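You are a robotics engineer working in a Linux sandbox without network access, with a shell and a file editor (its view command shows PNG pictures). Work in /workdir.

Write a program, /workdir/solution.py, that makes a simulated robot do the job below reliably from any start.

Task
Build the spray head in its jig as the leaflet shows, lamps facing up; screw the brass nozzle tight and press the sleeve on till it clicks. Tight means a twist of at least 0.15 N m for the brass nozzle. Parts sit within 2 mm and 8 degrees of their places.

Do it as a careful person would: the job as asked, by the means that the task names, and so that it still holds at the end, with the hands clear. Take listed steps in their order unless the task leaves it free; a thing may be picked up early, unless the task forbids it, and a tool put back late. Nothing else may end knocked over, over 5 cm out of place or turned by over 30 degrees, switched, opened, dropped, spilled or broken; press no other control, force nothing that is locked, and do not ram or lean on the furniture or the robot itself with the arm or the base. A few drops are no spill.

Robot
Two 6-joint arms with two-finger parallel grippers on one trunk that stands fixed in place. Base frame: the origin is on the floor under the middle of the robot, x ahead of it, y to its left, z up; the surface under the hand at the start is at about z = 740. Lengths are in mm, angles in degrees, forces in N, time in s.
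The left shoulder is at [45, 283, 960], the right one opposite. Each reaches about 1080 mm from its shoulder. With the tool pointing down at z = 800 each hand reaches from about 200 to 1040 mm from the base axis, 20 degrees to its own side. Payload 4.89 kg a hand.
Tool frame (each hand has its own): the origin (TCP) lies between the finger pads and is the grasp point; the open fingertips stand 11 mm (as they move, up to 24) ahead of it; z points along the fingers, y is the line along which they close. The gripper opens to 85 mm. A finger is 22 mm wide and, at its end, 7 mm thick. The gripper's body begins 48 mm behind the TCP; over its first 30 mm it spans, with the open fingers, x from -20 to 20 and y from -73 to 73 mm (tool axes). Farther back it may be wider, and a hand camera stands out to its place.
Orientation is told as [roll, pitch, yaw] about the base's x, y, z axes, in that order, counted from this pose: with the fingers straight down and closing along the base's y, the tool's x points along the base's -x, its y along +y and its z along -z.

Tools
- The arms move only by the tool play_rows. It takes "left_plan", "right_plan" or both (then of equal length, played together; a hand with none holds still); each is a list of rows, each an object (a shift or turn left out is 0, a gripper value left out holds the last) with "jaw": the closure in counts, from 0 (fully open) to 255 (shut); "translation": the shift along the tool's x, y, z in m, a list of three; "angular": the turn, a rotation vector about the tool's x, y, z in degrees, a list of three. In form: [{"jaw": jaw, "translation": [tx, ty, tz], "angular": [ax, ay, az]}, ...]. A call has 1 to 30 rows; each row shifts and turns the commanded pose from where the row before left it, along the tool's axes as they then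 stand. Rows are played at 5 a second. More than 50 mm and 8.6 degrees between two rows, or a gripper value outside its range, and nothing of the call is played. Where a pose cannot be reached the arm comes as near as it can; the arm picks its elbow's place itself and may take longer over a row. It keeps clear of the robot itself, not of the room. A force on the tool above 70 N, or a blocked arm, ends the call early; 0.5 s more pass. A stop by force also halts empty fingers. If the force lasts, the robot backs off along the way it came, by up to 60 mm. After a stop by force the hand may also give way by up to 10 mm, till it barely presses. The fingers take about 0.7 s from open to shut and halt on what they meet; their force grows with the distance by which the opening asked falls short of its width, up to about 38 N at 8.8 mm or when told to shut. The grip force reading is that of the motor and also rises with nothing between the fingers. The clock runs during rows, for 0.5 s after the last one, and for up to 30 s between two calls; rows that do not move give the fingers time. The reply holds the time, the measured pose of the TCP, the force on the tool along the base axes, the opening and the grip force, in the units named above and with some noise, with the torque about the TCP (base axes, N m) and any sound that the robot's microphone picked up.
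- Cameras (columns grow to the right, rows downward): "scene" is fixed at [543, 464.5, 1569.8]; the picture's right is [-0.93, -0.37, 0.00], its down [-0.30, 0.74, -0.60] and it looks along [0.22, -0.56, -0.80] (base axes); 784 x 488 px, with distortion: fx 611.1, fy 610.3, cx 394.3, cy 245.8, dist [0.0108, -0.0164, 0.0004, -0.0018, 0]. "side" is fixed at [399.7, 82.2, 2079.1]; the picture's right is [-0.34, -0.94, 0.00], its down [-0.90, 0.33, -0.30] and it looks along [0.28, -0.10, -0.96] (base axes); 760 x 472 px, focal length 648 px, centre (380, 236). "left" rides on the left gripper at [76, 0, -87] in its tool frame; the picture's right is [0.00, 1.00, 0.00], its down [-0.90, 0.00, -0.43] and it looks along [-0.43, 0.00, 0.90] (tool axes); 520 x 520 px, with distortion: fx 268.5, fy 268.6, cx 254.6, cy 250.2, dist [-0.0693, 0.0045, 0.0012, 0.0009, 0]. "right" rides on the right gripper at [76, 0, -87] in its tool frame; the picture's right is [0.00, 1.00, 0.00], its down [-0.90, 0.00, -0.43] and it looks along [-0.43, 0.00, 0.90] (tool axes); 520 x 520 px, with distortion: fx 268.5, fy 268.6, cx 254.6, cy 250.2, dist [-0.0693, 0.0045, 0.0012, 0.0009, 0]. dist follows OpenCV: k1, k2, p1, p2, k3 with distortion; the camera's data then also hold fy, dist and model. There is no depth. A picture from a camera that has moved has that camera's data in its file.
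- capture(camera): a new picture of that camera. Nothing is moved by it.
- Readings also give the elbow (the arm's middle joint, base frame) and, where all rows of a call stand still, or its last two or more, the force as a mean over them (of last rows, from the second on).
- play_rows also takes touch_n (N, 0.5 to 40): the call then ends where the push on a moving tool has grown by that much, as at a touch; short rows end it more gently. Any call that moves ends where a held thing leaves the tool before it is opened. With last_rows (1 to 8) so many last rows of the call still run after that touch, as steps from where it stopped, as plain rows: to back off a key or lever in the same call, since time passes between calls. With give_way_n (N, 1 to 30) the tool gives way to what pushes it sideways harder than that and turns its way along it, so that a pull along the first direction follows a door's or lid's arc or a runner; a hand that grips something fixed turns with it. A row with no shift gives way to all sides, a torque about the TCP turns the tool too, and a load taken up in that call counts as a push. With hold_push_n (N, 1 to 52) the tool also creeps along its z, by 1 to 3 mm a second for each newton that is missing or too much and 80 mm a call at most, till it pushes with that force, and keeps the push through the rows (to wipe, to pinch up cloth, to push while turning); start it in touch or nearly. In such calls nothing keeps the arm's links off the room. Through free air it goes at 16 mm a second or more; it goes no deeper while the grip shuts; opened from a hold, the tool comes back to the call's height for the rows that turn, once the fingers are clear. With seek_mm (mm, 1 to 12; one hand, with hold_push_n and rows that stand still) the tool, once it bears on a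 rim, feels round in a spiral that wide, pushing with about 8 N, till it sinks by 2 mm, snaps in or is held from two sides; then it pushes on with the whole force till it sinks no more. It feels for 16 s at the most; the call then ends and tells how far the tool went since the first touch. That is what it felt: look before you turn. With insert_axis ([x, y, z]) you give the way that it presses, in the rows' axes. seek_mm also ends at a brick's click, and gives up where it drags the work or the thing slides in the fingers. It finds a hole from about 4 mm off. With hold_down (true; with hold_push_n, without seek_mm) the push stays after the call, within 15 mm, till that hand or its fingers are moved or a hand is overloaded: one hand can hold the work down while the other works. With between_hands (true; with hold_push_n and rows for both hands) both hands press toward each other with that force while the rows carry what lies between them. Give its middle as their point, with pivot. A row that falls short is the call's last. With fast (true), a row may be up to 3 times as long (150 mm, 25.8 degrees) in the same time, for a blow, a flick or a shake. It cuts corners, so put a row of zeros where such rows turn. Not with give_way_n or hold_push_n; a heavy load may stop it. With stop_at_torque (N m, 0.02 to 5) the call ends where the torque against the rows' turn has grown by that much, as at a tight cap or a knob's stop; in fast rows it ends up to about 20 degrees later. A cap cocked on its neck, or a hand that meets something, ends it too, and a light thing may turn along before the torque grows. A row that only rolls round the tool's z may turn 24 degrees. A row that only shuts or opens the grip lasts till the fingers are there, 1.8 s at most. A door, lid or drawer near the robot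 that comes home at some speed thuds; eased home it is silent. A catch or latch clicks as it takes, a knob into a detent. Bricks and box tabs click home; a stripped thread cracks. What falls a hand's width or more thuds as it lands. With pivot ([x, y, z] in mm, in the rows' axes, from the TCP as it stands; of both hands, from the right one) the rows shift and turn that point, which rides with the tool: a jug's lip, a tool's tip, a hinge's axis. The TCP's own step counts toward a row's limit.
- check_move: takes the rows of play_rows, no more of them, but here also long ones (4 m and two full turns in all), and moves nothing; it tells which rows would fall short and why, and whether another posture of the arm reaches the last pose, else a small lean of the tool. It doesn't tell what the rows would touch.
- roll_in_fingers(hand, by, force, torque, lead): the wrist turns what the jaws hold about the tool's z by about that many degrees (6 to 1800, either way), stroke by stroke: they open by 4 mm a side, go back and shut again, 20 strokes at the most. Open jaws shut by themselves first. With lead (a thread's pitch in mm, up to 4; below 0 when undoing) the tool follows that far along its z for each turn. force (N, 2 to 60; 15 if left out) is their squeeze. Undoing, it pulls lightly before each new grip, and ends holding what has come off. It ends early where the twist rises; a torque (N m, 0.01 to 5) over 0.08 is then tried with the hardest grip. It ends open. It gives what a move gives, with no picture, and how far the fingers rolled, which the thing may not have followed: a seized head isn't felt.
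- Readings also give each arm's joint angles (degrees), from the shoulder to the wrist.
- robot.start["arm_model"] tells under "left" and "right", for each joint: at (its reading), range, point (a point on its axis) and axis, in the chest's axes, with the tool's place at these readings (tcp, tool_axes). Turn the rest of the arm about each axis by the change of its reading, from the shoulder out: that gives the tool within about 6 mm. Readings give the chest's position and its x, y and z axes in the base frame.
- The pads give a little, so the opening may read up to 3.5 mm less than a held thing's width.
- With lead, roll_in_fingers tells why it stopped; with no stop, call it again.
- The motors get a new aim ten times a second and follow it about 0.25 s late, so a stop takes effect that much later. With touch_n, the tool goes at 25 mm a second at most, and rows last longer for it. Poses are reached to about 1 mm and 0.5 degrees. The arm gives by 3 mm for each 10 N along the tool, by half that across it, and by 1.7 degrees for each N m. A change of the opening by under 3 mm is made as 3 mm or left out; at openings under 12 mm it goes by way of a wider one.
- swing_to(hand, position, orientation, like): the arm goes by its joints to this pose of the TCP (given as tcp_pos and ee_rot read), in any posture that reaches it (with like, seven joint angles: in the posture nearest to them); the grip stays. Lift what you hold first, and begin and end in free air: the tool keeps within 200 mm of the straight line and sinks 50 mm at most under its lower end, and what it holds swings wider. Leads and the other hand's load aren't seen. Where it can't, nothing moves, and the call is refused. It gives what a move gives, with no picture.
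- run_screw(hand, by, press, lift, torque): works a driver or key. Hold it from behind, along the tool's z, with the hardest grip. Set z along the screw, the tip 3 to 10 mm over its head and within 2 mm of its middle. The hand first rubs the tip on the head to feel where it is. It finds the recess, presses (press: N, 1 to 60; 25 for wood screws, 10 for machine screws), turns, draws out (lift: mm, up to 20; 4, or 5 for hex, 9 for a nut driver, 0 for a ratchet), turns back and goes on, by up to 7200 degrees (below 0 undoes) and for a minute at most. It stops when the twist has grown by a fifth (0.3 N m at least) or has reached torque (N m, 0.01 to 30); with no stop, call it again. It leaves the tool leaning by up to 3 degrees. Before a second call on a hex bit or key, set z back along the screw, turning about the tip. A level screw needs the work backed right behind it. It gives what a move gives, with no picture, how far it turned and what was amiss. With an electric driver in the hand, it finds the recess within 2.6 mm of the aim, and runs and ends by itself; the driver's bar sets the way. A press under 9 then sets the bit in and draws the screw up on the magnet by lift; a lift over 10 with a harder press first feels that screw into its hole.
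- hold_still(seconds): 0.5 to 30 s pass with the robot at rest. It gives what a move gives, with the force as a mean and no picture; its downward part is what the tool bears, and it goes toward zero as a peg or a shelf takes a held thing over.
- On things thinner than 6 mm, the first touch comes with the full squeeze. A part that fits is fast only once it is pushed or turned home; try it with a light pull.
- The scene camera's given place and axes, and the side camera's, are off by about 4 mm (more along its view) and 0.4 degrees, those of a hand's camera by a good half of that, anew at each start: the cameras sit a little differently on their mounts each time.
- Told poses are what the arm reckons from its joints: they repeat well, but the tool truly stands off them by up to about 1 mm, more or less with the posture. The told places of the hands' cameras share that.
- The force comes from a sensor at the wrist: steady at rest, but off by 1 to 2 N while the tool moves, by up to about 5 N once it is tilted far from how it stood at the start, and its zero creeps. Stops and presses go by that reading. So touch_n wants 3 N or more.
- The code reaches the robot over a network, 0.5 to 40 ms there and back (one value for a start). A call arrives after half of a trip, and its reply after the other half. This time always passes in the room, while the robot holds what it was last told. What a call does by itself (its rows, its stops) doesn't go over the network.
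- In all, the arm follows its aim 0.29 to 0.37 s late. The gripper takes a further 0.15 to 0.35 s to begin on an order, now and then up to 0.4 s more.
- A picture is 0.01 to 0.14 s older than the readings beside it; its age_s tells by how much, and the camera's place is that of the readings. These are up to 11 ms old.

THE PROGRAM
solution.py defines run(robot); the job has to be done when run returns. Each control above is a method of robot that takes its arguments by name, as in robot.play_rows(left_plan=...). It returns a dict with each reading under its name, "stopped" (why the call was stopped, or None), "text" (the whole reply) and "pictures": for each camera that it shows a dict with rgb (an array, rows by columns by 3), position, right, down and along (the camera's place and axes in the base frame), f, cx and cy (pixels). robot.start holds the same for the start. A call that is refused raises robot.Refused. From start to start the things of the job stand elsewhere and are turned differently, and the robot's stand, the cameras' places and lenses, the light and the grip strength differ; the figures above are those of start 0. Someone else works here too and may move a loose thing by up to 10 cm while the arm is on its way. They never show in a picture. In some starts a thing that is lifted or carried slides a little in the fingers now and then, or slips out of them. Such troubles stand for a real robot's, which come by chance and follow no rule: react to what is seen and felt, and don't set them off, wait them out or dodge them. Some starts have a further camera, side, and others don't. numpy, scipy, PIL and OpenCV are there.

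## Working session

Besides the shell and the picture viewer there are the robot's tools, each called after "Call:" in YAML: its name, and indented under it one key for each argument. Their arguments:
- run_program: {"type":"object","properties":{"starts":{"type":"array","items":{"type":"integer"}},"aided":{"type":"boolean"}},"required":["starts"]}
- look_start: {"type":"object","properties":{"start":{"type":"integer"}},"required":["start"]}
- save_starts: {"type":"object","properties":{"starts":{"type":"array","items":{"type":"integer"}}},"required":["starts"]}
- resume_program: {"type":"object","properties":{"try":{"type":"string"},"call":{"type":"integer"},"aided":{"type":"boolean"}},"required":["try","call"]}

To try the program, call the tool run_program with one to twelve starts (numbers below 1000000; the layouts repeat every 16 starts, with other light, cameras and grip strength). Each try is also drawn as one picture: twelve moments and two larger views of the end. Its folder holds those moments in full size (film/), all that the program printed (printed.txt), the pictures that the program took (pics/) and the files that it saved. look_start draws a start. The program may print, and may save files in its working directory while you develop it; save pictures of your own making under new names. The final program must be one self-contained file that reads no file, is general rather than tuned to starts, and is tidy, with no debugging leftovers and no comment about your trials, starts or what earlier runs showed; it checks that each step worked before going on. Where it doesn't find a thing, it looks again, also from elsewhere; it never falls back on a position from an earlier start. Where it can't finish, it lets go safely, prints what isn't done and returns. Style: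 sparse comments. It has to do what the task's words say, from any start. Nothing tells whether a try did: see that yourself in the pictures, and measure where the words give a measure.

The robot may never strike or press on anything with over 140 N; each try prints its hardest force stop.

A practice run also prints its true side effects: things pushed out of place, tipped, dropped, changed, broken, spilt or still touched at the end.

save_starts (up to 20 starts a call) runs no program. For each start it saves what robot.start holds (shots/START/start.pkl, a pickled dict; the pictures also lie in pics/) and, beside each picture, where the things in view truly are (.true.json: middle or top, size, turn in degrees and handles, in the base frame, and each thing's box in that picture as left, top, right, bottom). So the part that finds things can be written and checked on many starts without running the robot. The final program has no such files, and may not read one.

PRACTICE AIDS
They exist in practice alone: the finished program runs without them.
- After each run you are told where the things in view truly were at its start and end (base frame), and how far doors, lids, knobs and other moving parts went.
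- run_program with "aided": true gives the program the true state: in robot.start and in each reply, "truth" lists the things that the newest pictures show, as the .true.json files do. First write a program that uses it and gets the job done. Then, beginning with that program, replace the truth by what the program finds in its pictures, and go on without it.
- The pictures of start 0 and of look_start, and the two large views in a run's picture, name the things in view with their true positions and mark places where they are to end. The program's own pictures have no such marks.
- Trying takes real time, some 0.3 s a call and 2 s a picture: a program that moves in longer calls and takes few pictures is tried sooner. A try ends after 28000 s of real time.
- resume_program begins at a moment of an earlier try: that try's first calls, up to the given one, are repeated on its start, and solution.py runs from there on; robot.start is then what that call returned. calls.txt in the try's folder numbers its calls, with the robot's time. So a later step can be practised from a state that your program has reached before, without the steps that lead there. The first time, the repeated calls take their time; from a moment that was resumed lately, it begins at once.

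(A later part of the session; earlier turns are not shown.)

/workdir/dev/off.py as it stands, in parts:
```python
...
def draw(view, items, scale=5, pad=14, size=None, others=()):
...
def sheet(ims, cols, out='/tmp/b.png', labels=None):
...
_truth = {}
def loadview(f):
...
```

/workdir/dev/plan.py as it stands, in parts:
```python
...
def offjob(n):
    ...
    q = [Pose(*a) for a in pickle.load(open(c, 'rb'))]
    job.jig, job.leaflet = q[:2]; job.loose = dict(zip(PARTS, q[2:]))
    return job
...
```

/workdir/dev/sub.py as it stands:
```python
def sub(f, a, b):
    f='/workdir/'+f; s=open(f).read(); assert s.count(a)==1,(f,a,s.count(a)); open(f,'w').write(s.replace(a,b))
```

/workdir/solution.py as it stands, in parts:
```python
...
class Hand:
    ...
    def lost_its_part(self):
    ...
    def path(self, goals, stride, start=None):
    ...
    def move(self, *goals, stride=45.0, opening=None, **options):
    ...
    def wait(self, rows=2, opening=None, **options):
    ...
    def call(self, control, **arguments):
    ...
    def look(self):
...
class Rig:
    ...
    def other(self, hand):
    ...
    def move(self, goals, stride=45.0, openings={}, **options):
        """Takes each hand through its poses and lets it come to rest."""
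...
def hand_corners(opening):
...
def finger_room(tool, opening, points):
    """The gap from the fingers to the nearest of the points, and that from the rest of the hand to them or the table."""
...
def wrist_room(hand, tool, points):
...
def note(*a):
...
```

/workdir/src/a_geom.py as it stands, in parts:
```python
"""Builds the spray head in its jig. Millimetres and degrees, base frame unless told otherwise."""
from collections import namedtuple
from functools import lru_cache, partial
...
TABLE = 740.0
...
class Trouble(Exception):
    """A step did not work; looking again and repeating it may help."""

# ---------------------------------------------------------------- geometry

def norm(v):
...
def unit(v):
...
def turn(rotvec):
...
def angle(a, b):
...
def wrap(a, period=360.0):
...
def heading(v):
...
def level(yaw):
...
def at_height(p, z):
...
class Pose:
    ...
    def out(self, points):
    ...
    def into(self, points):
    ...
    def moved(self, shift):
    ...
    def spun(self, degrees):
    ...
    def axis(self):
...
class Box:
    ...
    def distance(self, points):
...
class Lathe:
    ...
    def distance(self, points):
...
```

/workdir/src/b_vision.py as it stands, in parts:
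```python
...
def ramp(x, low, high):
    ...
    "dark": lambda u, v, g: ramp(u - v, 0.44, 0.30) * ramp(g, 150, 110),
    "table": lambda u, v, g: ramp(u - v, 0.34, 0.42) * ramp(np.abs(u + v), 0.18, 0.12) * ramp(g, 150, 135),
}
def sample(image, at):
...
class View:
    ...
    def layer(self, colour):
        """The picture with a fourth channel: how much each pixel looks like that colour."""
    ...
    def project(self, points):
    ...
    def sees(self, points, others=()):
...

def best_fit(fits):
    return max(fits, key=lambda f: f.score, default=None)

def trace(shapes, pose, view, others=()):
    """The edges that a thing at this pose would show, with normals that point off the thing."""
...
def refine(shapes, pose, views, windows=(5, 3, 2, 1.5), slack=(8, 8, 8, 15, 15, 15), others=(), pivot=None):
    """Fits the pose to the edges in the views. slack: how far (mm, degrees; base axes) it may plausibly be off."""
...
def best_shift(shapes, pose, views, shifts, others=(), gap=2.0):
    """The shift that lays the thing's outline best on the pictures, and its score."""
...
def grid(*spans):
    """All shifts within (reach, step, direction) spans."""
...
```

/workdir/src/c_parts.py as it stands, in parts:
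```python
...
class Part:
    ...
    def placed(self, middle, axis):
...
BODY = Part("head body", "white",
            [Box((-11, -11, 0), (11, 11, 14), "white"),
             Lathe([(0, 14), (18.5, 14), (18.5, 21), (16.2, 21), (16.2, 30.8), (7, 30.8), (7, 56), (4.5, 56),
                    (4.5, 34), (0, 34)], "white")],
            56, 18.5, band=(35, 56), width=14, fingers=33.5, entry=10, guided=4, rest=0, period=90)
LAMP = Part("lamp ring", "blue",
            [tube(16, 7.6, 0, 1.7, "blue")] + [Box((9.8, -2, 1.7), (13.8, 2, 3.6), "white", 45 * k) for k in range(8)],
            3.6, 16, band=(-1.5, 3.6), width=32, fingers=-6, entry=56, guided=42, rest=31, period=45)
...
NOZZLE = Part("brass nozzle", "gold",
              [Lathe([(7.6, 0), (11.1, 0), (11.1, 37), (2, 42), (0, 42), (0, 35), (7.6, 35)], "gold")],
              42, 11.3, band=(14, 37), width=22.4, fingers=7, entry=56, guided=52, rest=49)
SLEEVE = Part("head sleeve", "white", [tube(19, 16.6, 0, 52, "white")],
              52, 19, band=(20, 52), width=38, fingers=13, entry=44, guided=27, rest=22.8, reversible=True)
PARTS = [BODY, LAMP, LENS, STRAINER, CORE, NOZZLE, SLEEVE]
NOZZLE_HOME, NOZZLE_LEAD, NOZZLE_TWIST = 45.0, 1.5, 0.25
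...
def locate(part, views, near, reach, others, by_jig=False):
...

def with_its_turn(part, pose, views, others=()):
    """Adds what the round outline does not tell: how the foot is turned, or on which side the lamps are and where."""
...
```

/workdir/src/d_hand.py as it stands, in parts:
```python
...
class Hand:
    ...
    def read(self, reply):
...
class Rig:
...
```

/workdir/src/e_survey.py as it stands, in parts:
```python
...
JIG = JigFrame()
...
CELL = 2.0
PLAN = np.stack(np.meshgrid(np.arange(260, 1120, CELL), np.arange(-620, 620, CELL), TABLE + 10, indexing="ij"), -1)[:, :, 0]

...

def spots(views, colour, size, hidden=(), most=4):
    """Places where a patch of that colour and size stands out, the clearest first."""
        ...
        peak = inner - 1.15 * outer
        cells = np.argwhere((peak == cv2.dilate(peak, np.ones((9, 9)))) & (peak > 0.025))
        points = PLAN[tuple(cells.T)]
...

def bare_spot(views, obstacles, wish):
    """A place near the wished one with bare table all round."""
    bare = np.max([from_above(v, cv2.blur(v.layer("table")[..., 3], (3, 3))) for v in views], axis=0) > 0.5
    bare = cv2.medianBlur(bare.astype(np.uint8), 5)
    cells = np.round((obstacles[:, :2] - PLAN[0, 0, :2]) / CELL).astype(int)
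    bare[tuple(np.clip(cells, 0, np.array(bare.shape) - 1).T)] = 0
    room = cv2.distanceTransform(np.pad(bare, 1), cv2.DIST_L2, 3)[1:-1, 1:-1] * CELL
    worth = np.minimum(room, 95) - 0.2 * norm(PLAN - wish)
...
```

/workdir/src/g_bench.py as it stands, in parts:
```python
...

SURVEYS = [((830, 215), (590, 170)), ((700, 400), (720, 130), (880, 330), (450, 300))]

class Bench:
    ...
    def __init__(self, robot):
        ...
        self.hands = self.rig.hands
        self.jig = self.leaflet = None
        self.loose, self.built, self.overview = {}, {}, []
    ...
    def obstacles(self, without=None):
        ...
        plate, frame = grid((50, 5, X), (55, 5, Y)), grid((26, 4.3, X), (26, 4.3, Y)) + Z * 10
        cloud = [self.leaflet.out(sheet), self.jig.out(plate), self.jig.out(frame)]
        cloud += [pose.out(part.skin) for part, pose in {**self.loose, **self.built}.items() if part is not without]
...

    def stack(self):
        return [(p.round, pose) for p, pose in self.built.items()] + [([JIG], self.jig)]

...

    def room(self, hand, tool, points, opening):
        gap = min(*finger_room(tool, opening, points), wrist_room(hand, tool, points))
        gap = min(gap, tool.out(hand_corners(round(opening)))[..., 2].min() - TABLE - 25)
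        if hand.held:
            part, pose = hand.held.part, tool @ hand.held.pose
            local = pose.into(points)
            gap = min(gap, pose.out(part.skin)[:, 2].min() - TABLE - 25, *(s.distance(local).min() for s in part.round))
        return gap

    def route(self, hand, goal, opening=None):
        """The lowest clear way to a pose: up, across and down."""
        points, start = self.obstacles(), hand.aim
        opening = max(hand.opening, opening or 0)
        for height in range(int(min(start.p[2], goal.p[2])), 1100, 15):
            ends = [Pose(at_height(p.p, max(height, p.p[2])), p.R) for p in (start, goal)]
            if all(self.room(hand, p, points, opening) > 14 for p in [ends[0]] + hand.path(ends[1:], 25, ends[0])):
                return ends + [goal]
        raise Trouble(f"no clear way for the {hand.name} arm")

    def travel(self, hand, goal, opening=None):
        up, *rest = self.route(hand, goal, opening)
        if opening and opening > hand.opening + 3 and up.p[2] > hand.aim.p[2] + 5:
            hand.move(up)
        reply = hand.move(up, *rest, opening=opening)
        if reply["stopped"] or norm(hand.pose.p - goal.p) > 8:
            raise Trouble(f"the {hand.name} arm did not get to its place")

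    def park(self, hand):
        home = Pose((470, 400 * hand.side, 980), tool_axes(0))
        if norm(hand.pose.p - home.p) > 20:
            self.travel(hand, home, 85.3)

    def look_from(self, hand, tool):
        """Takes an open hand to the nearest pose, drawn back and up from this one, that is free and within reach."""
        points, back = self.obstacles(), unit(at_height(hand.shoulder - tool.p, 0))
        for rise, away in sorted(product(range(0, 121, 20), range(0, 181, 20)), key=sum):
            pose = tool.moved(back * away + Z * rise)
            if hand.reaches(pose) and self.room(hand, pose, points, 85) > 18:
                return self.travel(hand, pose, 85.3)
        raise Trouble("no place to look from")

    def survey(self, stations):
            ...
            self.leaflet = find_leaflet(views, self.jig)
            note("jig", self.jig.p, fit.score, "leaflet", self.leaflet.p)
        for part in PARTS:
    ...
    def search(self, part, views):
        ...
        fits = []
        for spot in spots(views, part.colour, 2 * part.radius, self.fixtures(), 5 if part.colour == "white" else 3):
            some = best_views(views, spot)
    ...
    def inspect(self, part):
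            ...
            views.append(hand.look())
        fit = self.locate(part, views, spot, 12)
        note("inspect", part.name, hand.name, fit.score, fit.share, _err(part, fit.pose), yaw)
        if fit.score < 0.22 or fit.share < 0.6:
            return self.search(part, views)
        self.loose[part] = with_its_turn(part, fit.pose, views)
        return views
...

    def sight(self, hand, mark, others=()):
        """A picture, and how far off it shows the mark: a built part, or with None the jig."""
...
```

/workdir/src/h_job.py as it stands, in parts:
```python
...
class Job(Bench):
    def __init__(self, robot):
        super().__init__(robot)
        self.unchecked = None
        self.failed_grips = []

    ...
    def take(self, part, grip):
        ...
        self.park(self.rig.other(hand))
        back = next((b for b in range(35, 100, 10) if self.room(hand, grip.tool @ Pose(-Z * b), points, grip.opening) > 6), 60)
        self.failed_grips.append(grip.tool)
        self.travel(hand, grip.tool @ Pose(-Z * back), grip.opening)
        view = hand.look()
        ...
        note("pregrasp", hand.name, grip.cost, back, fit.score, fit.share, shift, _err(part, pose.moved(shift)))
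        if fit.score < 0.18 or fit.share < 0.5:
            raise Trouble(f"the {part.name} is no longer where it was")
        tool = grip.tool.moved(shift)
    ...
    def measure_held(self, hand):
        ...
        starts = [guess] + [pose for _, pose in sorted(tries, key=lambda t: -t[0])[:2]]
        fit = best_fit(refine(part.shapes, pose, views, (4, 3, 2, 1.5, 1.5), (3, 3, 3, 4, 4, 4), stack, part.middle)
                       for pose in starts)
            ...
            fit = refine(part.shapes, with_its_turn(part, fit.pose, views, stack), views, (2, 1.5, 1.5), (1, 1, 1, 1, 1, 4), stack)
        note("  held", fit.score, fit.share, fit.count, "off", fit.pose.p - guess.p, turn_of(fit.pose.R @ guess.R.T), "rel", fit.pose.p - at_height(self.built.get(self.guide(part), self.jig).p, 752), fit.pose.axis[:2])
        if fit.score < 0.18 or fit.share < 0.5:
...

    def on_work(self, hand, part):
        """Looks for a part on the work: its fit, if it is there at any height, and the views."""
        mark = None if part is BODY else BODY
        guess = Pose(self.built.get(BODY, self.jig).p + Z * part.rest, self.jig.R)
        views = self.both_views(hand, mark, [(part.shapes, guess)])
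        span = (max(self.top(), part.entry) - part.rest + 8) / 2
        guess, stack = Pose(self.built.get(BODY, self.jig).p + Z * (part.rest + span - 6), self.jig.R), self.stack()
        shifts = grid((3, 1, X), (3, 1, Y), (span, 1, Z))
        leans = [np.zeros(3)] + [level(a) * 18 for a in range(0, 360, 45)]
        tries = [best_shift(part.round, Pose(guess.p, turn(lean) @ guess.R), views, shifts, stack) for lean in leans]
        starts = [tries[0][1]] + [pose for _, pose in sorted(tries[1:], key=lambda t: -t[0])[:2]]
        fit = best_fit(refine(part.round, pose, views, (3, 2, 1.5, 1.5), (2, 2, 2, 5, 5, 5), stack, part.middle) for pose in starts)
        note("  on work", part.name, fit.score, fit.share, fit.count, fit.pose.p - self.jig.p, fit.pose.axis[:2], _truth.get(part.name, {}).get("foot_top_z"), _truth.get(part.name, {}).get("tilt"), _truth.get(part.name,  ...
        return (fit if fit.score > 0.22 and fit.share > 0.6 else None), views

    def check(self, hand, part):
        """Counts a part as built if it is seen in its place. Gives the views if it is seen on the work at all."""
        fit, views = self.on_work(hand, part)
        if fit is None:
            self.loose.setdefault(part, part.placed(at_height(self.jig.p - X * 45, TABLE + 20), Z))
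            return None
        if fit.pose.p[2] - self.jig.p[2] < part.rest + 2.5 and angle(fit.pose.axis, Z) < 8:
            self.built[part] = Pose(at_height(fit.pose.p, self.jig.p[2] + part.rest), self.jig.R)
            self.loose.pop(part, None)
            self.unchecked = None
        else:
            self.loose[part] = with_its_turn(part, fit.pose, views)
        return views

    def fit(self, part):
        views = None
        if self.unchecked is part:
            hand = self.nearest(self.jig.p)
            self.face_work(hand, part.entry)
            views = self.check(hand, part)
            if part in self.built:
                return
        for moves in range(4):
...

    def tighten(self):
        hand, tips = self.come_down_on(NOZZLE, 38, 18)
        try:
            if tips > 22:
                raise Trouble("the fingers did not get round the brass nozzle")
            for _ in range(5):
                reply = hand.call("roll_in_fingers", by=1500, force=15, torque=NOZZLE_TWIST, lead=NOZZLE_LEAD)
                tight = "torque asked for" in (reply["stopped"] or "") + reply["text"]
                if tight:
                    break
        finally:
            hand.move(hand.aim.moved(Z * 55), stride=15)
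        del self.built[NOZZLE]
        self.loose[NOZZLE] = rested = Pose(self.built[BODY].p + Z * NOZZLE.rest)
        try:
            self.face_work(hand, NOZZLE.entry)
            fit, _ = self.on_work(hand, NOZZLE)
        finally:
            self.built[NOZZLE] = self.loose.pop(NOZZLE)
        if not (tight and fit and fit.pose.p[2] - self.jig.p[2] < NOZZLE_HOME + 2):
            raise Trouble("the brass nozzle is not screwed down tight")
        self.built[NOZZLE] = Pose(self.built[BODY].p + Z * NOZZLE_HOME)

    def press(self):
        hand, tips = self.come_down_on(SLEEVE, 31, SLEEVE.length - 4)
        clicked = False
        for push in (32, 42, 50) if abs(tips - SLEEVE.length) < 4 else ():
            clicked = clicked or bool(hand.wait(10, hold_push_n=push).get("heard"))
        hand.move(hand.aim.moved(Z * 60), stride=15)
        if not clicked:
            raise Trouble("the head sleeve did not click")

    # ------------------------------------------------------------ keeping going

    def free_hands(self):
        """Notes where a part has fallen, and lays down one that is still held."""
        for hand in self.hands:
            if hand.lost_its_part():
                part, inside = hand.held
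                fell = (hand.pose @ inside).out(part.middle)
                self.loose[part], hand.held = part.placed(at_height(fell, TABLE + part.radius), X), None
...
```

View /tmp/b.png

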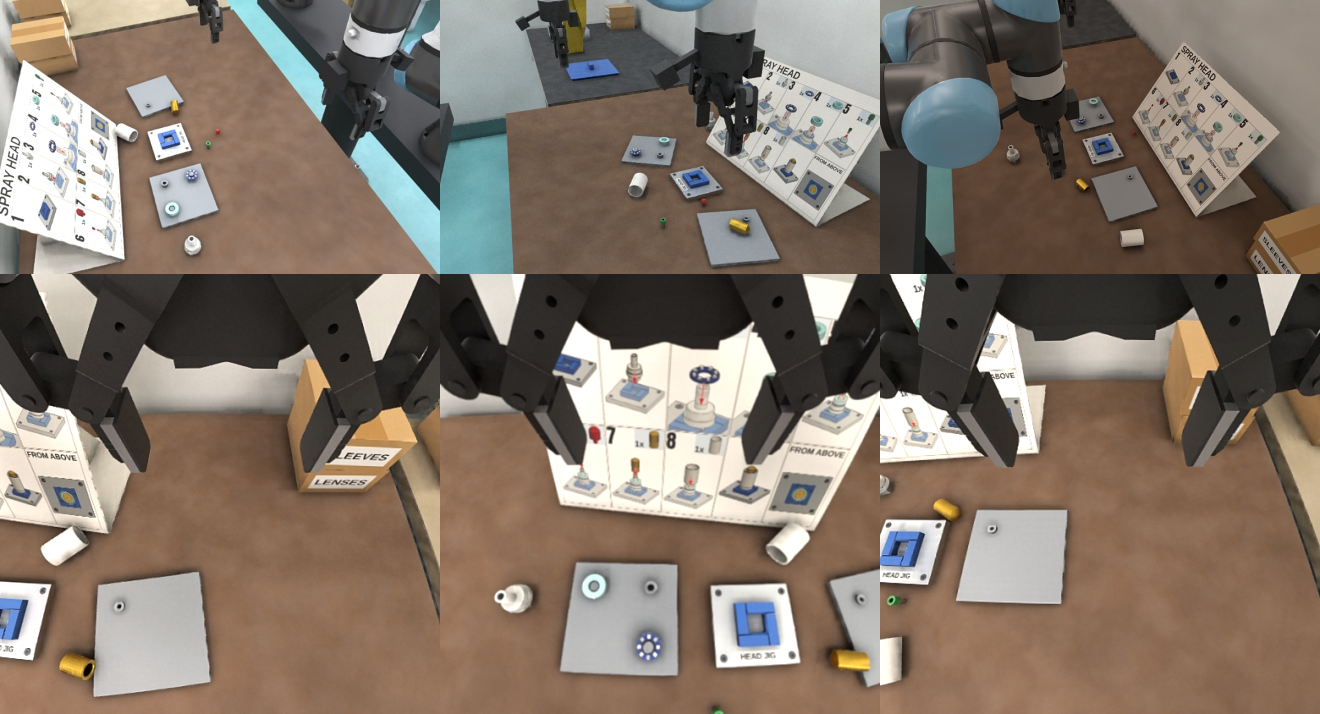

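```bash
cd /workdir; python3 - <<'E'
exec(open('/workdir/dev/sub.py').read())
sub('src/b_vision.py','''    "table": lambda''','''    "card": lambda u, v, g: ramp(-v, 0.33, 0.41) * ramp(-v, 0.95, 0.8) * ramp(u, 0.12, 0.2) * ramp(g, 50, 70),
    "table": lambda''')
sub('src/e_survey.py','''def bare_spot(views, obstacles, wish):
    """A place near the wished one with bare table all round."""
    bare = np.max([from_above(v, cv2.blur(v.layer("table")[..., 3], (3, 3))) for v in views], axis=0) > 0.5
    bare = cv2.medianBlur(bare.astype(np.uint8), 5)
    cells = np.round((obstacles[:, :2] - PLAN[0, 0, :2]) / CELL).astype(int)
    bare[tuple(np.clip(cells, 0, np.array(bare.shape) - 1).T)] = 0
''','''def cells_of(points):
    cells = np.round((points[..., :2] - PLAN[0, 0, :2]) / CELL).astype(int)
    return tuple(np.clip(cells, 0, np.array(PLAN.shape[:2]) - 1).T)


def seen_as(views, colour):
    like = np.max([from_above(v, cv2.blur(v.layer(colour)[..., 3], (3, 3))) for v in views], axis=0)
    return cv2.medianBlur((like > 0.5).astype(np.uint8), 5)


def find_tall_things(views, jig):
    """The cells that the cartons and the wall behind the table take up, and points on their sides."""
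    card = seen_as(views, "card") * (PLAN[..., 0] > jig.p[0])
    card = cv2.dilate(cv2.morphologyEx(card, cv2.MORPH_OPEN, np.ones((9, 9))), np.ones((21, 21)))
    cartons = np.zeros_like(card)
    for outline in cv2.findContours(card, cv2.RETR_EXTERNAL, cv2.CHAIN_APPROX_SIMPLE)[0]:
        if cv2.contourArea(outline) * CELL ** 2 > 100 ** 2:
            cv2.fillConvexPoly(cartons, cv2.convexHull(outline), 1)
    table_rows = np.flatnonzero((seen_as(views, "table") > cartons).mean(1) > 0.04)
    back = max(PLAN[table_rows, 0, 0].max(initial=0), jig.p[0] + 250)
    footprint = PLAN[::8, ::8][cartons[::8, ::8] > 0]
    wall = grid((620, 20, Y), (200, 20, Z)) + (back, 0, TABLE + 200)
    points = np.concatenate([footprint + Z * h for h in range(10, 151, 20)] + [wall])
    return (cartons > 0) | (PLAN[..., 0] > back - 25), points


def bare_spot(views, obstacles, wish):
    """A place near the wished one with bare table all round."""
    bare = seen_as(views, "table")
    bare[cells_of(obstacles)] = 0
''')
sub('src/e_survey.py','def spots(views, colour, size, hidden=(), most=4):','def spots(views, colour, size, hidden=(), most=4, barred=False):')
sub('src/e_survey.py','''& (peak > 0.025))''','''& (peak > 0.025) & np.logical_not(barred))''')
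E
cat > /tmp/t5.py <<'E'
exec(open('/workdir/dev/off.py').read())
ims=[]
for r in ['010_start1','011_start2','010_start7','011_start8','011_start13','011_start15','007_start0','006_start12','005_start6','006_start10']:
    vs=[loadview(f'runs/{r}/view{i:03d}.pkl') for i in range(4)]
    jig=find_jig(vs).pose; bar,pts=find_tall_things(vs,jig)
    c=pts[pts[:,2]<765]; c=c[np.abs(c[:,2]-760)<.1]; c=c[c[:,0]<pts[-1,0]-1]
    print(r,jig.p.round(),'wall',round(pts[-1,0]-jig.p[0]),len(pts),'carton',(c[:,0].min()-jig.p[0]).round() if len(c) else None,(c[:,1].max()-jig.p[1]).round() if len(c) else None)
    im=np.clip(from_above(vs[1],vs[1].image),0,255); im[:,310:]=np.clip(from_above(vs[0],vs[0].image),0,255)[:,310:]
    im[bar]=im[bar]*0.6+np.array([0,0,100]); ims.append(cv2.resize(im.astype(np.uint8)[::-1,::-1],(264,183),interpolation=cv2.INTER_AREA))
sheet(ims,5)
E
python3 /tmp/t5.py
```

```text
010_start1 [834.  95. 754.] wall 284 1323 carton None None
011_start2 [733.  94. 755.] wall 385 2731 carton 215.0 -426.0
010_start7 [732.  95. 755.] wall 386 2331 carton 248.0 -427.0
011_start8 [833.  45. 753.] wall 285 1323 carton None None
011_start13 [833.  93. 752.] wall 285 1323 carton None None
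011_start15 [733.  96. 753.] wall 385 2307 carton 231.0 -444.0
007_start0 [829.  -7. 756.] wall 289 1323 carton None None
006_start12 [683.  -5. 752.] wall 383 1323 carton None None
005_start6 [ 781. -106.  754.] wall 337 1323 carton None None
006_start10 [ 783. -106.  752.] wall 335 1323 carton None None
```

View /tmp/b.png

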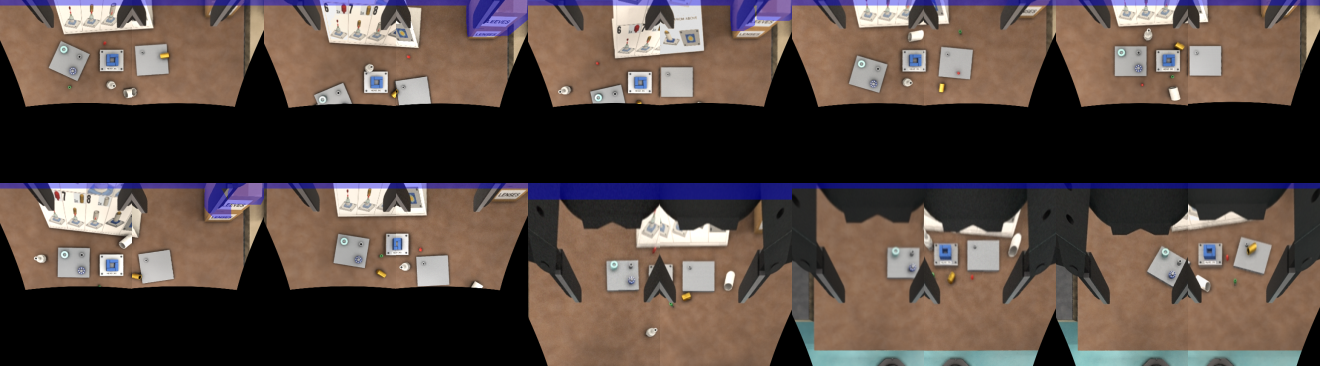

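```bash
cd /workdir; python3 - <<'E'
exec(open('/workdir/dev/sub.py').read())
sub('src/e_survey.py','cv2.dilate(cv2.morphologyEx(card, cv2.MORPH_OPEN, np.ones((9, 9))), np.ones((21, 21)))','cv2.dilate(card, np.ones((21, 21)))')
sub('src/e_survey.py','np.arange(260, 1120, CELL)','np.arange(260, 1240, CELL)')
E
sed -i 's/(264,183)/(264,208)/' /tmp/t5.py; python3 /tmp/t5.py
```

```text
010_start1 [834.  95. 754.] wall 386 3227 carton 194.0 117.0
011_start2 [733.  94. 755.] wall 385 4019 carton 183.0 -426.0
010_start7 [732.  95. 755.] wall 386 4627 carton 184.0 -11.0
011_start8 [833.  45. 753.] wall 405 2539 carton 195.0 295.0
011_start13 [833.  93. 752.] wall 385 2723 carton 179.0 -425.0
011_start15 [733.  96. 753.] wall 385 3907 carton 183.0 -428.0
007_start0 [829.  -7. 756.] wall 381 2611 carton 199.0 155.0
006_start12 [683.  -5. 752.] wall 383 2187 carton 185.0 -439.0
005_start6 [ 781. -106.  754.] wall 383 1323 carton None None
006_start10 [ 783. -106.  752.] wall 379 1323 carton None None
```

View /tmp/b.png

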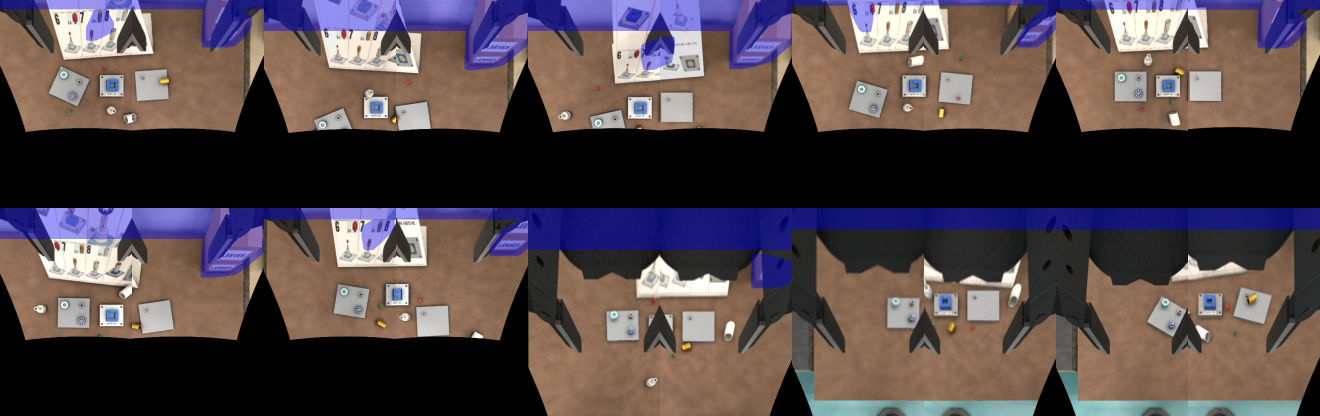

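```bash
cd /workdir; grep "#" runs/011_start15/trace.txt | sed -n 9,32p | grep -v "sight"| cut -c1-150; echo; grep "#" runs/011_start8/trace.txt | grep -A12 "inspect lamp" | head -12 | cut -c1-150; grep -h "# inspect" runs/011_start{2,8,15}/trace.txt | sed 's/.*inspect//; s/at \[.*err/err/' | cut -c1-70 | paste - - 
```

```text
   # inspect head body left 0.49 0.95 at [764. 418. 768.] ax [-0. -0.  1.] err [-0.4  0.9  0.4] 10.87
   # grip 2.85
   # pregrasp left 2.85 35 0.47 0.93 [-0.47  0.14  0.  ] at [763. 418. 769.] ax [-0. -0.  1.] err [-0.6  1.1  0.6]
   # gripped 13.6 35.0 -0.71
   #   held 0.36 0.88 172 off [ 0.89  0.94 -1.26] [ 1.42 -0.76 91.43] rel [-0.48  1.76 26.02] [ 0.01 -0.02]
   #   lowered 14 13.82 -0.2 False
   #   held 0.45 0.95 165 off [-0.67 -0.39  0.98] [-0.92  0.   -0.55] rel [-0.61 -0.52 14.79] [-0.    0.02]
   #   lowered -1.5 9.49 0.4 True
   #   CAUGHT head body
   #   held 0.44 0.95 166 off [-0.18  0.2  -0.24] [ 0.17  0.32 -0.11] rel [ 0.13  0.16 15.05] [ 0. -0.]
   #   lowered -1.5 9.15 0.5 True
   #   CAUGHT head body
   #   held 0.44 0.95 167 off [ 0.06  0.15 -0.04] [ 0.17 -0.12  0.1 ] rel [ 0.02 -0.36 15.41] [-0.  0.]
   #   lowered -1.5 9.51 0.6 True
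   #   CAUGHT head body

   # inspect lamp ring left 0.26 0.6 at [725. 235. 761.] ax [ 0. -0.  1.] err [-0.6  0.   1.3] -4.35
   #   lamps 0.3
   # grip 5.38
   # pregrasp left 5.38 35 0.28 0.69 [0.51 0.4  0.  ] at [726. 235. 761.] ax [ 0. -0.  1.] err [-0.1  0.4  1.3]
   # gripped 31.5 42.1 0.17
   #   sight 16 0.47 0.99 91 [-1.16  0.15  2.51]
   #   sight 17 0.46 0.89 132 [-1.91 -2.04  1.02]
   #   held 0.2 0.45 191 off [ 0.64 -0.15 -1.53] [ 0.77  0.84 -1.23] rel [ 0.18 -0.38 71.32] [ 0.01 -0.02]
   # TROUBLE the lamp ring is not seen in the fingers
   # set down lamp ring 90.03 0.03 [560. 130. 740.]
   # inspect lamp ring left 0.4 0.81 at [560. 130. 743.] ax [-0.01  0.    1.  ] err [-0.5  0.6  1.5] -16.75
   #   lamps 0.29
 head body left 0.5 0.92 err [-0.3 -0.2  0.6] -11.91	 lamp ring left 0.3 0.71 err [-0.5 -0.3  1.2] -4.58
 lens ring left 0.57 0.9 err [-0.2 -0.5  1. ] 5.32	 strainer left 0.3 0.66 err [ 0.2 -1.2  0.5] 9.83
 swirl core right 0.54 1.0 err [-0.  -0.1  0.6] 15.5	 brass nozzle left 0.32 0.87 err [-0.2 -1.1  0.2] -23.56
 head sleeve left 0.61 0.98 err [-1.  -0.6  0.7] -21.05	 head body left 0.47 0.93 err [-0.4  0.1  1.7] -16.41
 lamp ring left 0.26 0.6 err [-0.6  0.   1.3] -4.35	 lamp ring left 0.4 0.81 err [-0.5  0.6  1.5] -16.75
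 lens ring left 0.54 0.91 err [-0.6  0.7  1.5] 0.33	 strainer right 0.33 0.81 err [-0.7  0.3  1.7] 7.1
 swirl core right 0.58 1.0 err [-0.1  0.5 -0.6] 9.44	 brass nozzle right 0.34 0.92 err [-0.4  0.3  1.2] 16.8
 head sleeve left 0.62 0.97 err [-0.4  0.2  1.5] -15.03	 head body left 0.49 0.95 err [-0.4  0.9  0.4] 10.87
 lamp ring left 0.28 0.64 err [-0.6  0.8  0.3] -4.33	 lens ring left 0.56 0.9 err [-0.1  0.2  0.7] 2.32
 strainer left 0.38 0.87 err [-0.5  0.7  1.3] -12.61	 swirl core left 0.49 1.0 err [-0.6  0.5  1.2] -17.55
 brass nozzle right 0.41 0.9 err [-1.8  1.2  0.6] 22.04	 head sleeve right 0.12 0.25 err [ 199.6 -541.4    8.1] -13.54
 head sleeve right 0.1 0.2 err [  90.3 -620.6   12.5] -19.74	 head sleeve right 0.24 0.35 err [ 118.5 -459.3    4.9] -9.07
 head sleeve left 0.5 0.95 err [-0.2  1.1  1.1] -17.75	
```

```bash
cd /workdir; cat > /tmp/t6.py <<'E'
exec(open('/workdir/dev/off.py').read())
for r in ('011_start15','011_start2','011_start8','011_start13'):
    S=pickle.load(open(f'runs/{r}/states.pkl','rb')); L=open(f'runs/{r}/trace.txt').read().split('\n')
    calls={int(l.split()[-1][4:]):int(l.split()[0]) for l in L if ' capture ' in l}
    for i in range(7,17 if r.endswith('15') else 11,2):
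        s=S[calls[i+1]+0]; s2=S[calls[i+1]]; jig=Pose(*s['jig']); vs=[loadview(f'runs/{r}/view{k:03d}.pkl') for k in (i,i+1)]
        hn=vs[0].name=='right'; h=S[calls[i+1]]['hands'][hn]['held']
        if not h: continue
        body=vs[0].tool@Pose(*h[1]); t=vs[1].truth['head body']
        ys=[heading(refine([JIG],jig,[v],(5,3,2,1.5,1.5),(2,2,2,.02,.02,3),[(BODY.shapes,body)]).pose.R[:,0]) for v in vs]
        print(r,i,'jig yaw',round(heading(jig.R[:,0]),2),np.round(ys,2),'body yaw est',round(wrap(heading(body.R[:,0]),90),1),'true',wrap(t['yaw'],90),t['centre'],t['tilt'])
r='011_start8'; S=pickle.load(open(f'runs/{r}/states.pkl','rb')); L=open(f'runs/{r}/trace.txt').read().split('\n')
calls={int(l.split()[-1][4:]):int(l.split()[0]) for l in L if ' capture ' in l}
s=S[calls[17]]; vs=[loadview(f'runs/{r}/view{k:03d}.pkl') for k in (16,17)]; lamp=vs[0].tool@Pose(*s['hands'][0]['held'][1]); body=Pose(*s['built']['head body'])
print(vs[1].truth['lamp ring'],lamp.p,heading(lamp.R[:,0])%45)
ims=[draw(v,[(LAMP.shapes,lamp)],size=330,pad=20) for v in vs]+[draw(v,[(BODY.round,body)],size=330,others=[(LAMP.shapes,lamp)]) for v in vs]
sheet(ims,4)
E
python3 /tmp/t6.py
```

```text
011_start15 7 jig yaw -0.42 [ 0.09 -0.31] body yaw est 1.2 true 0.0 [732.0, 96.0, 807.0] 0
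011_start15 9 jig yaw -0.42 [ 0.17 -4.26] body yaw est -1.0 true -1.0 [733.0, 95.0, 795.0] 2
011_start15 11 jig yaw -0.42 [ 0.11 -3.53] body yaw est -0.6 true -1.0 [734.0, 95.0, 795.0] 0
011_start15 13 jig yaw -0.42 [ 0.09 -0.09] body yaw est -0.5 true -1.0 [733.0, 95.0, 795.0] 1
011_start15 15 jig yaw -0.42 [0.11 0.08] body yaw est -0.7 true -1.0 [734.0, 95.0, 796.0] 0
011_start2 7 jig yaw 0.08 [ 0.15 -0.02] body yaw est 0.0 true 0.0 [733.0, 95.0, 806.0] 1
011_start2 9 jig yaw 0.08 [ 0.12 -0.04] body yaw est -0.3 true 0.0 [733.0, 94.0, 794.0] 1
011_start8 7 jig yaw 0.01 [ 0.04 -0.51] body yaw est 0.1 true 0.0 [833.0, 45.0, 805.0] 1
011_start8 9 jig yaw 0.01 [-0.   -0.19] body yaw est 0.0 true 0.0 [833.0, 44.0, 794.0] 1
011_start13 7 jig yaw 0.17 [-0.13  0.01] body yaw est -1.0 true -1.0 [833.0, 93.0, 806.0] 0
011_start13 9 jig yaw 0.17 [-0.18 -0.02] body yaw est 0.1 true 0.0 [833.0, 94.0, 795.0] 1
{'name': 'lamp ring', 'centre': [833.0, 44.0, 825.0], 'size': [32.0, 32.0, 4.0], 'yaw': -118.0, 'tilt': 0, 'foot_top_z': [823.0, 827.0]} [833.4   44.11 825.29] 0.11696886624040559
```

View /tmp/b.png

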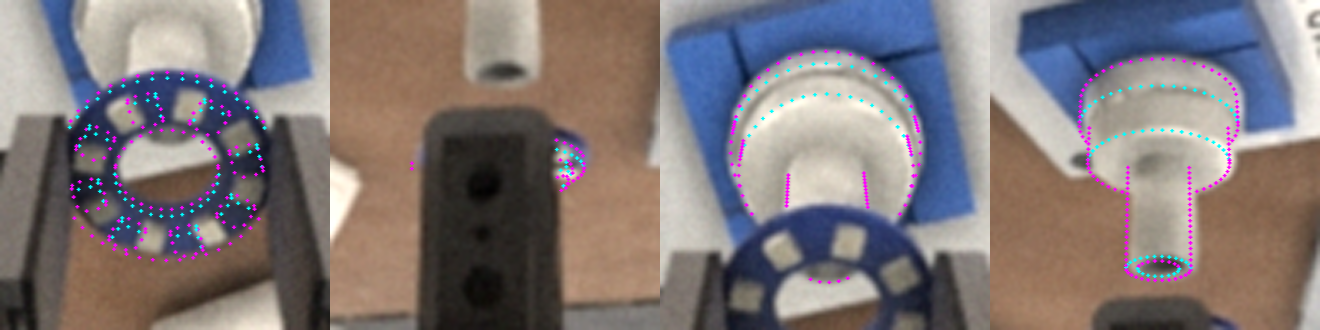

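```bash
cd /workdir; python3 - <<'E'
exec(open('/workdir/dev/sub.py').read())
import re
def cut(f, a, b, new):
    f='/workdir/'+f; s=open(f).read(); i=s.index(a); j=s.index(b,i) if b else len(s); open(f,'w').write(s[:i]+new+s[j:])
# --- parts
cut('src/c_parts.py','def with_its_turn',None,'''def foot_turn(pose, views, others):
    slack = (0.2, 0.2, 0.2, *(0.2 + 3 * np.abs(pose.axis)))
    return best_fit(refine(BODY.shapes[:1], pose.spun(yaw), views, (2, 1.5), slack, [(BODY.round, pose), *others])
                    for yaw in range(0, 90, 6)).pose


def lamps_turn(pose, views):
    """The eight lamps show as a wave of brightness round the ring; without it they are on the far side."""
    over = Pose(Z * LAMP.round[0].high, turn(X * 180))
    if pose.into(views[0].camera.p)[2] < 0:
        pose = pose @ over
    t = np.radians(np.arange(0, 360, 3.75))
    ring, waves = pose.out(np.c_[11.8 * np.cos(t), 11.8 * np.sin(t), 0 * t + 3.4]), []
    for view in views:
        seen = view.sees(ring)
        if seen.sum() > 40:
            light = np.log(sample(view.image, view.project(ring))[seen, 1] + 8)
            waves.append(((light - light.mean()) * np.exp(8j * t[seen])).mean())
    wave = max(waves, key=abs, default=0)
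    note("  lamps", abs(wave))
    return pose.spun(np.degrees(np.angle(wave)) / 8) if abs(wave) > 0.08 else pose @ over


def completed(part, fit, views, others):
    """Adds to the fit of a round outline what that does not tell: how the foot or the lamps are turned."""
    if not part.period:
        return fit
    pose = foot_turn(fit.pose, views, others) if part is BODY else lamps_turn(fit.pose, views)
    return refine(part.shapes, pose, views, (2, 1.5, 1.5), (1, 1, 1, 2, 2, 3), others, part.middle)
''')
sub('src/b_vision.py','''def best_fit(fits):
    return max(fits, key=lambda f: f.score, default=None)''','''def best_fit(fits):
    return max(fits, key=lambda f: f.score * np.sqrt(f.share), default=None)''')
sub('src/e_survey.py','def find_tall_things(views, jig):','def find_tall_things(views, jig, leaflet):')
sub('src/e_survey.py','(PLAN[..., 0] > jig.p[0])','(PLAN[..., 0] > jig.p[0]) * (np.abs(PLAN[..., 1] - leaflet.p[1]) > 280)')
# --- bench
f='src/g_bench.py'
sub(f,'self.jig = self.leaflet = None','self.jig = self.leaflet = self.barred = self.tall = None')
sub(f,'cloud = [self.leaflet.out(sheet),','cloud = [self.tall, self.leaflet.out(sheet),')
cut(f,'    def room(self','    def park(self','''    def room(self, hand, tool, points, opening):
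        """The gap that a hand, with what it holds, would leave to the points."""
        gap = min(*finger_room(tool, opening, points), wrist_room(hand, tool, points))
        if hand.held:
            local = (tool @ hand.held.pose).into(points)
            gap = min(gap, *(s.distance(local).min() for s in hand.held.part.round))
        return gap

    def altitude(self, hand, tool, opening):
        """How far the lowest point of a hand, with what it holds, would be over the table."""
        points = hand_corners(round(opening)).reshape(-1, 3)
        if hand.held:
            points = np.r_[points, hand.held.pose.out(hand.held.part.skin)]
        return tool.out(points)[:, 2].min() - TABLE

    def route(self, hand, goal, opening):
        """The ends of the lowest clear way across, over where the hand is and over the goal."""
        points, start = self.obstacles(), hand.aim
        for height in range(int(min(start.p[2], goal.p[2])), 1100, 15):
            ends = [Pose(at_height(p.p, max(height, p.p[2])), p.R) for p in (start, goal)]
            if all(self.altitude(hand, p, opening) > CRUISE and self.room(hand, p, points, opening) > 14
                   for p in [ends[0]] + hand.path(ends[1:], 25, ends[0])):
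                return ends
        raise Trouble(f"no clear way for the {hand.name} arm")

    def travel(self, hand, goal, opening=None):
        """Up, across and down; the last bit by feel where a stray part could be in the way."""
        widest = max(hand.opening, opening or 0)
        up, over = self.route(hand, goal, widest)
        near = goal.moved(Z * np.clip(CRUISE - self.altitude(hand, goal, widest), 0, over.p[2] - goal.p[2]))
        if widest > hand.opening + 3 and up.p[2] > hand.aim.p[2] + 5:
            hand.move(up)
        reply = hand.move(up, over, near, opening=opening)
        arrived = not reply["stopped"] and norm(hand.pose.p - near.p) < 5
        if arrived and near.p[2] > goal.p[2] + 1:
            arrived = not hand.move(goal, stride=5, touch_n=8)["stopped"]
        if not arrived:
            hand.move(hand.aim.moved(25 * unit(up.p - hand.aim.p) + Z * 25), stride=15)
            raise Trouble(f"the {hand.name} arm did not get to its place")

''')
sub(f,'SURVEYS = [','CRUISE = 55.0\nSURVEYS = [')
sub(f,'self.room(hand, pose, points, 85) > 18:','self.room(hand, pose, points, 85) > 18 and self.altitude(hand, pose, 85) > 43:')
sub(f,'''            note("jig"''','''            self.barred, self.tall = find_tall_things(views, self.jig, self.leaflet)
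            note("jig"''')
sub(f,'''        for spot in spots(views, part.colour, 2 * part.radius, self.fixtures(), 5 if part.colour == "white" else 3):''',
'''        most = 5 if part.colour == "white" else 3
        for spot in spots(views, part.colour, 2 * part.radius, self.fixtures(), most, self.barred):''')
sub(f,'fit = self.locate(part, views, spot, 12)\n','fit = completed(part, self.locate(part, views, spot, 12), views, self.fixtures())\n')
sub(f,'self.loose[part] = with_its_turn(part, fit.pose, views)','self.loose[part] = fit.pose')
sub(f,'''    def stack(self):
        return [(p.round, pose) for p, pose in self.built.items()] + [([JIG], self.jig)]''','''    def stack(self, without=None):
        return [(p.round, pose) for p, pose in self.built.items() if p is not without] + [([JIG], self.jig)]''')
cut(f,'    def sight(self',None,'''    def sight(self, hand, mark, others):
        """A picture, the pose at which it shows the mark (a built part, or with None the jig), and the line of sight."""
        shapes, pose = (mark.round, self.built[mark]) if mark else ([JIG], self.jig)
        others = [s for s in self.stack() if s[1] is not pose] + list(others)
        view = hand.look()
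        shifts = grid((6, 0.7, view.camera.R[:, 0]), (6, 0.7, view.camera.R[:, 1]))
        _, near = best_shift(shapes, pose, [view], shifts, others)
        fit = best_fit(refine(shapes, start, [view], windows, (1.5, 1.5, 1.5, 0.02, 0.02, 0.02 if mark else 0.5), others)
                       for start, windows in ((near, (3, 2, 1.5, 1.5)), (pose, (3, 2, 1.5, 1.5)), (pose, (7, 5, 3, 2, 1.5))))
        note("  sight", view.index, fit.score, fit.share, fit.count, fit.pose.p - pose.p)
        if fit.score < 0.15:
            raise Disturbed("the work in the jig is not seen as it was left")
        seen = pose.out(trace(shapes, fit.pose, view, others).point.mean(0))
        return view, Pose(fit.pose.p - pose.p, fit.pose.R), unit(seen - view.camera.p)

    def register(self, hand, mark, others=()):
        """Corrects the known place of the work to where this hand sees it."""
        view, off, ray = self.sight(hand, mark, others)
        shift = off.p - ray * off.p[2] / min(ray[2], -0.7)
        view.camera = view.camera.moved(-Z * shift[2])
        self.jig = Pose(self.jig.p + at_height(shift, 0), self.jig.R if mark else turn(Z * heading(off.R[:, 0])))
        self.built = {part: pose.moved(at_height(shift, 0)) for part, pose in self.built.items()}
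        return view

    def both_views(self, hand, mark, others):
        """Pictures from both hands that agree on the place of the mark."""
        own = self.register(hand, mark, others)
        view, off, ray = self.sight(self.rig.other(hand), mark, others)
        view.camera = view.camera.moved(ray * (off.p @ ray) - off.p)
        return [own, view]
''')
sub(f,'the pose at which it shows the mark (a built part, or with None the jig), and the line of sight','how far off it shows the mark (a built part, or with None the jig), and the line of sight')
sub('src/a_geom.py','''# ---------------------------------------------------------------- geometry''','''class Disturbed(Trouble):
    """What was built may no longer be in its place."""


# ---------------------------------------------------------------- geometry''')
# --- job
f='src/h_job.py'
sub(f,'''        self.unchecked = None
        self.failed_grips = []''','''        self.tight = self.clicked = False
        self.unchecked, self.failed_grips = None, []''')
sub(f,'''        back = next((b for b in range(35, 100, 10) if self.room(hand, grip.tool @ Pose(-Z * b), points, grip.opening) > 6), 60)
''','''        back = next((b for b in range(35, 100, 10) if self.room(hand, grip.tool @ Pose(-Z * b), points, grip.opening) > 6
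                     and self.altitude(hand, grip.tool @ Pose(-Z * b), grip.opening) > 25), 60)
''')
cut(f,'        fit = best_fit(refine(part.shapes, pose, views, (4, 3','        note("  held"','''        fit = best_fit(refine(part.round, pose, views, (4, 3, 2, 1.5, 1.5), (3, 3, 3, 4, 4, 4), stack, part.middle)
                       for pose in starts)
        fit = completed(part, fit, views, stack)
''')
sub(f,'''        if fit.score < 0.18 or fit.share < 0.5:
            raise Trouble(f"the {part.name} is not seen in the fingers")''','''        if fit.score < 0.18 or fit.share < 0.5 or angle(fit.pose.axis, guess.axis) > 45:
            raise Trouble(f"the {part.name} is not seen in the fingers")''')
cut(f,'    def on_work(self','    def fit(self','''    def on_work(self, hand, part):
        """Looks for a part in its place, else higher up and askew on the work. Gives its fit or None, and the views."""
        def place():
            return Pose(self.built.get(BODY, self.jig).p + Z * part.rest, self.jig.R)
        views = self.both_views(hand, None if part is BODY else BODY, [(part.shapes, place())])
        stack, span = self.stack(part), (max(self.top(), part.entry) - part.rest) / 2 + 2
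        lowest = NOZZLE_HOME - part.rest if part is NOZZLE else 0
        searches = [([np.zeros(3)], grid((1, 1, X), (1, 1, Y), (4, 0.5, Z)) + Z * (lowest + 2.5), 1),
                    ([np.zeros(3)] + [level(a) * 20 for a in range(0, 360, 45)],
                     grid((4, 1, X), (4, 1, Y), (span, 1, Z)) + Z * (span + 3), 5)]
        for leans, shifts, slack in searches:
            tries = [best_shift(part.round, Pose(place().p, turn(lean) @ self.jig.R), views, shifts, stack) for lean in leans]
            fit = best_fit(refine(part.round, pose, views, (3, 2, 1.5, 1.5), (1, 1, 1, slack, slack, 1), stack, part.middle)
                           for _, pose in sorted(tries, key=lambda t: -t[0])[:3])
            fit = completed(part, fit, views, stack)
            note("  on work", part.name, fit.score, fit.share, fit.count, fit.pose.p - self.jig.p, fit.pose.axis[:2], _truth.get(part.name, {}).get("foot_top_z"), _truth.get(part.name, {}).get("tilt"), _truth.get(part.name, {}).get("yaw"))
            if fit.score > 0.25 and fit.share > 0.62 and fit.count > 25:
                return fit, views
        return None, views

    def check(self, hand, part):
        """Counts a part as built if it is seen in its place. Gives the views if it is seen on the work at all."""
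        fit, views = self.on_work(hand, part)
        if fit is None:
            self.loose.setdefault(part, part.placed(at_height(self.jig.p - X * 45, TABLE + 20), Z))
            return None
        rise, lean = fit.pose.p[2] - self.jig.p[2] - part.rest, angle(fit.pose.axis, Z)
        # A lamp ring that hangs just short is taken down by the lens ring, whose own height is checked.
        if (rise < 8 and lean < 20) if part is LAMP else (rise < 2.5 and lean < 8):
            self.built[part] = Pose(at_height(fit.pose.p, self.jig.p[2] + part.rest), self.jig.R)
            self.loose.pop(part, None)
            self.unchecked = None
        else:
            self.loose[part] = fit.pose
        return views

''')
cut(f,'    def tighten(self',None,'''    def tighten(self):
        hand, tips = self.come_down_on(NOZZLE, 38, 18)
        stopped = False
        for _ in range(5 if tips < 22 else 0):
            reply = hand.call("roll_in_fingers", by=1500, force=15, torque=NOZZLE_TWIST, lead=NOZZLE_LEAD)
            stopped = "torque asked for" in (reply["stopped"] or "")
            if stopped:
                break
        hand.move(hand.aim.moved(Z * 55), stride=15)
        self.face_work(hand, NOZZLE.entry)
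        fit, _ = self.on_work(hand, NOZZLE)
        if not (stopped and fit and fit.pose.p[2] - self.jig.p[2] < NOZZLE_HOME + 2):
            raise Disturbed("the brass nozzle is not screwed down tight")
        self.built[NOZZLE] = Pose(self.built[BODY].p + Z * NOZZLE_HOME)
        self.tight = True

    def press(self):
        hand, tips = self.come_down_on(SLEEVE, 33, SLEEVE.length - 4)
        for push in (32, 42, 50) if abs(tips - SLEEVE.length) < 4 else ():
            self.clicked = bool(hand.wait(10, hold_push_n=push).get("heard"))
            if self.clicked:
                break
        # The arm has given under the push, so the first of the way up only takes the load off.
        hand.move(hand.aim.moved(Z * (4 + 0.3 * max(hand.force[2], 0))), stride=5)
        hand.wait(2, opening=50)
        hand.move(hand.aim.moved(Z * 45), stride=15)
        if not self.clicked:
            raise Disturbed("the head sleeve did not click")

    # ------------------------------------------------------------ keeping going

    def steps_left(self):
        steps = []
        for part in PARTS:
            if part not in self.built:
                steps.append((f"fit the {part.name}", partial(self.fit, part)))
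            if part is NOZZLE and not self.tight:
                steps.append(("screw the brass nozzle tight", self.tighten))
        return steps + [("press the head sleeve on", self.press)] * (not self.clicked)

    def free_hands(self):
        """Notes where a part has fallen, and lays down one that is still held."""
        for hand in self.hands:
            if hand.lost_its_part():
                part, inside = hand.held
                fell = (hand.pose @ inside).out(part.middle)
                self.loose[part], hand.held = part.placed(at_height(fell, TABLE + part.radius), X), None
                if norm((fell - self.jig.p)[:2]) < 25:
                    self.unchecked = part
                hand.move(hand.aim.moved(Z * 40), stride=15)
        for hand in self.hands:
            if hand.held:
                self.set_down(hand)

    def attempt(self, *actions):
        try:
            for action in actions:
                action()
            return True
        except (Trouble, self.rig.robot.Refused) as trouble:
            print(f"Setback: {trouble}.")
            note("TROUBLE", trouble)
            if isinstance(trouble, Disturbed) and self.built:
                self.unchecked = self.built.popitem()[0]
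                self.tight = self.tight and NOZZLE in self.built
            return False

    def work(self):
        setbacks = Counter()
        while steps := self.steps_left():
            name, step = steps[0]
            if setbacks[name] >= 8:
                return
            look_afresh = [partial(self.survey, SURVEYS[0])] * (setbacks[name] % 3 == 2)
            setbacks[name] += not self.attempt(self.free_hands, *look_afresh, step)

    def leave(self):
        if not any(self.attempt(self.free_hands) for _ in range(3)):
            self.attempt(*(partial(self.let_go, hand) for hand in self.hands if hand.held))
        for hand in self.hands if self.jig else ():
            if not self.attempt(partial(self.park, hand)):
                self.attempt(partial(hand.move, hand.aim.moved(Z * 100)))


def run(robot):
    job = Job(robot)
    job.work()
    job.leave()
    left = [name for name, _ in job.steps_left()]
    print("Not done: " + "; ".join(left) + "." if left else "The spray head is built.")
''')
sub('src/a_geom.py','from collections import namedtuple','from collections import Counter, namedtuple')
sub('dev/plan.py',"    job.jig, job.leaflet = q[:2];","    job.jig, job.leaflet = q[:2]; job.barred, job.tall = find_tall_things(views, job.jig, job.leaflet);")
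E
python3 dev/plan.py 10; dev/build.sh dev; python3 -m pyflakes solution.py 2>&1 | head
```

```text
10 [ 783. -106.] body:l9/t12 ring:l5 ring:l3 iner:r3 core:r5 zzle:r2/t42/W(893,-446) eeve:r4/t38 19s
1592 solution.py
python3.13: No module named pyflakes
```

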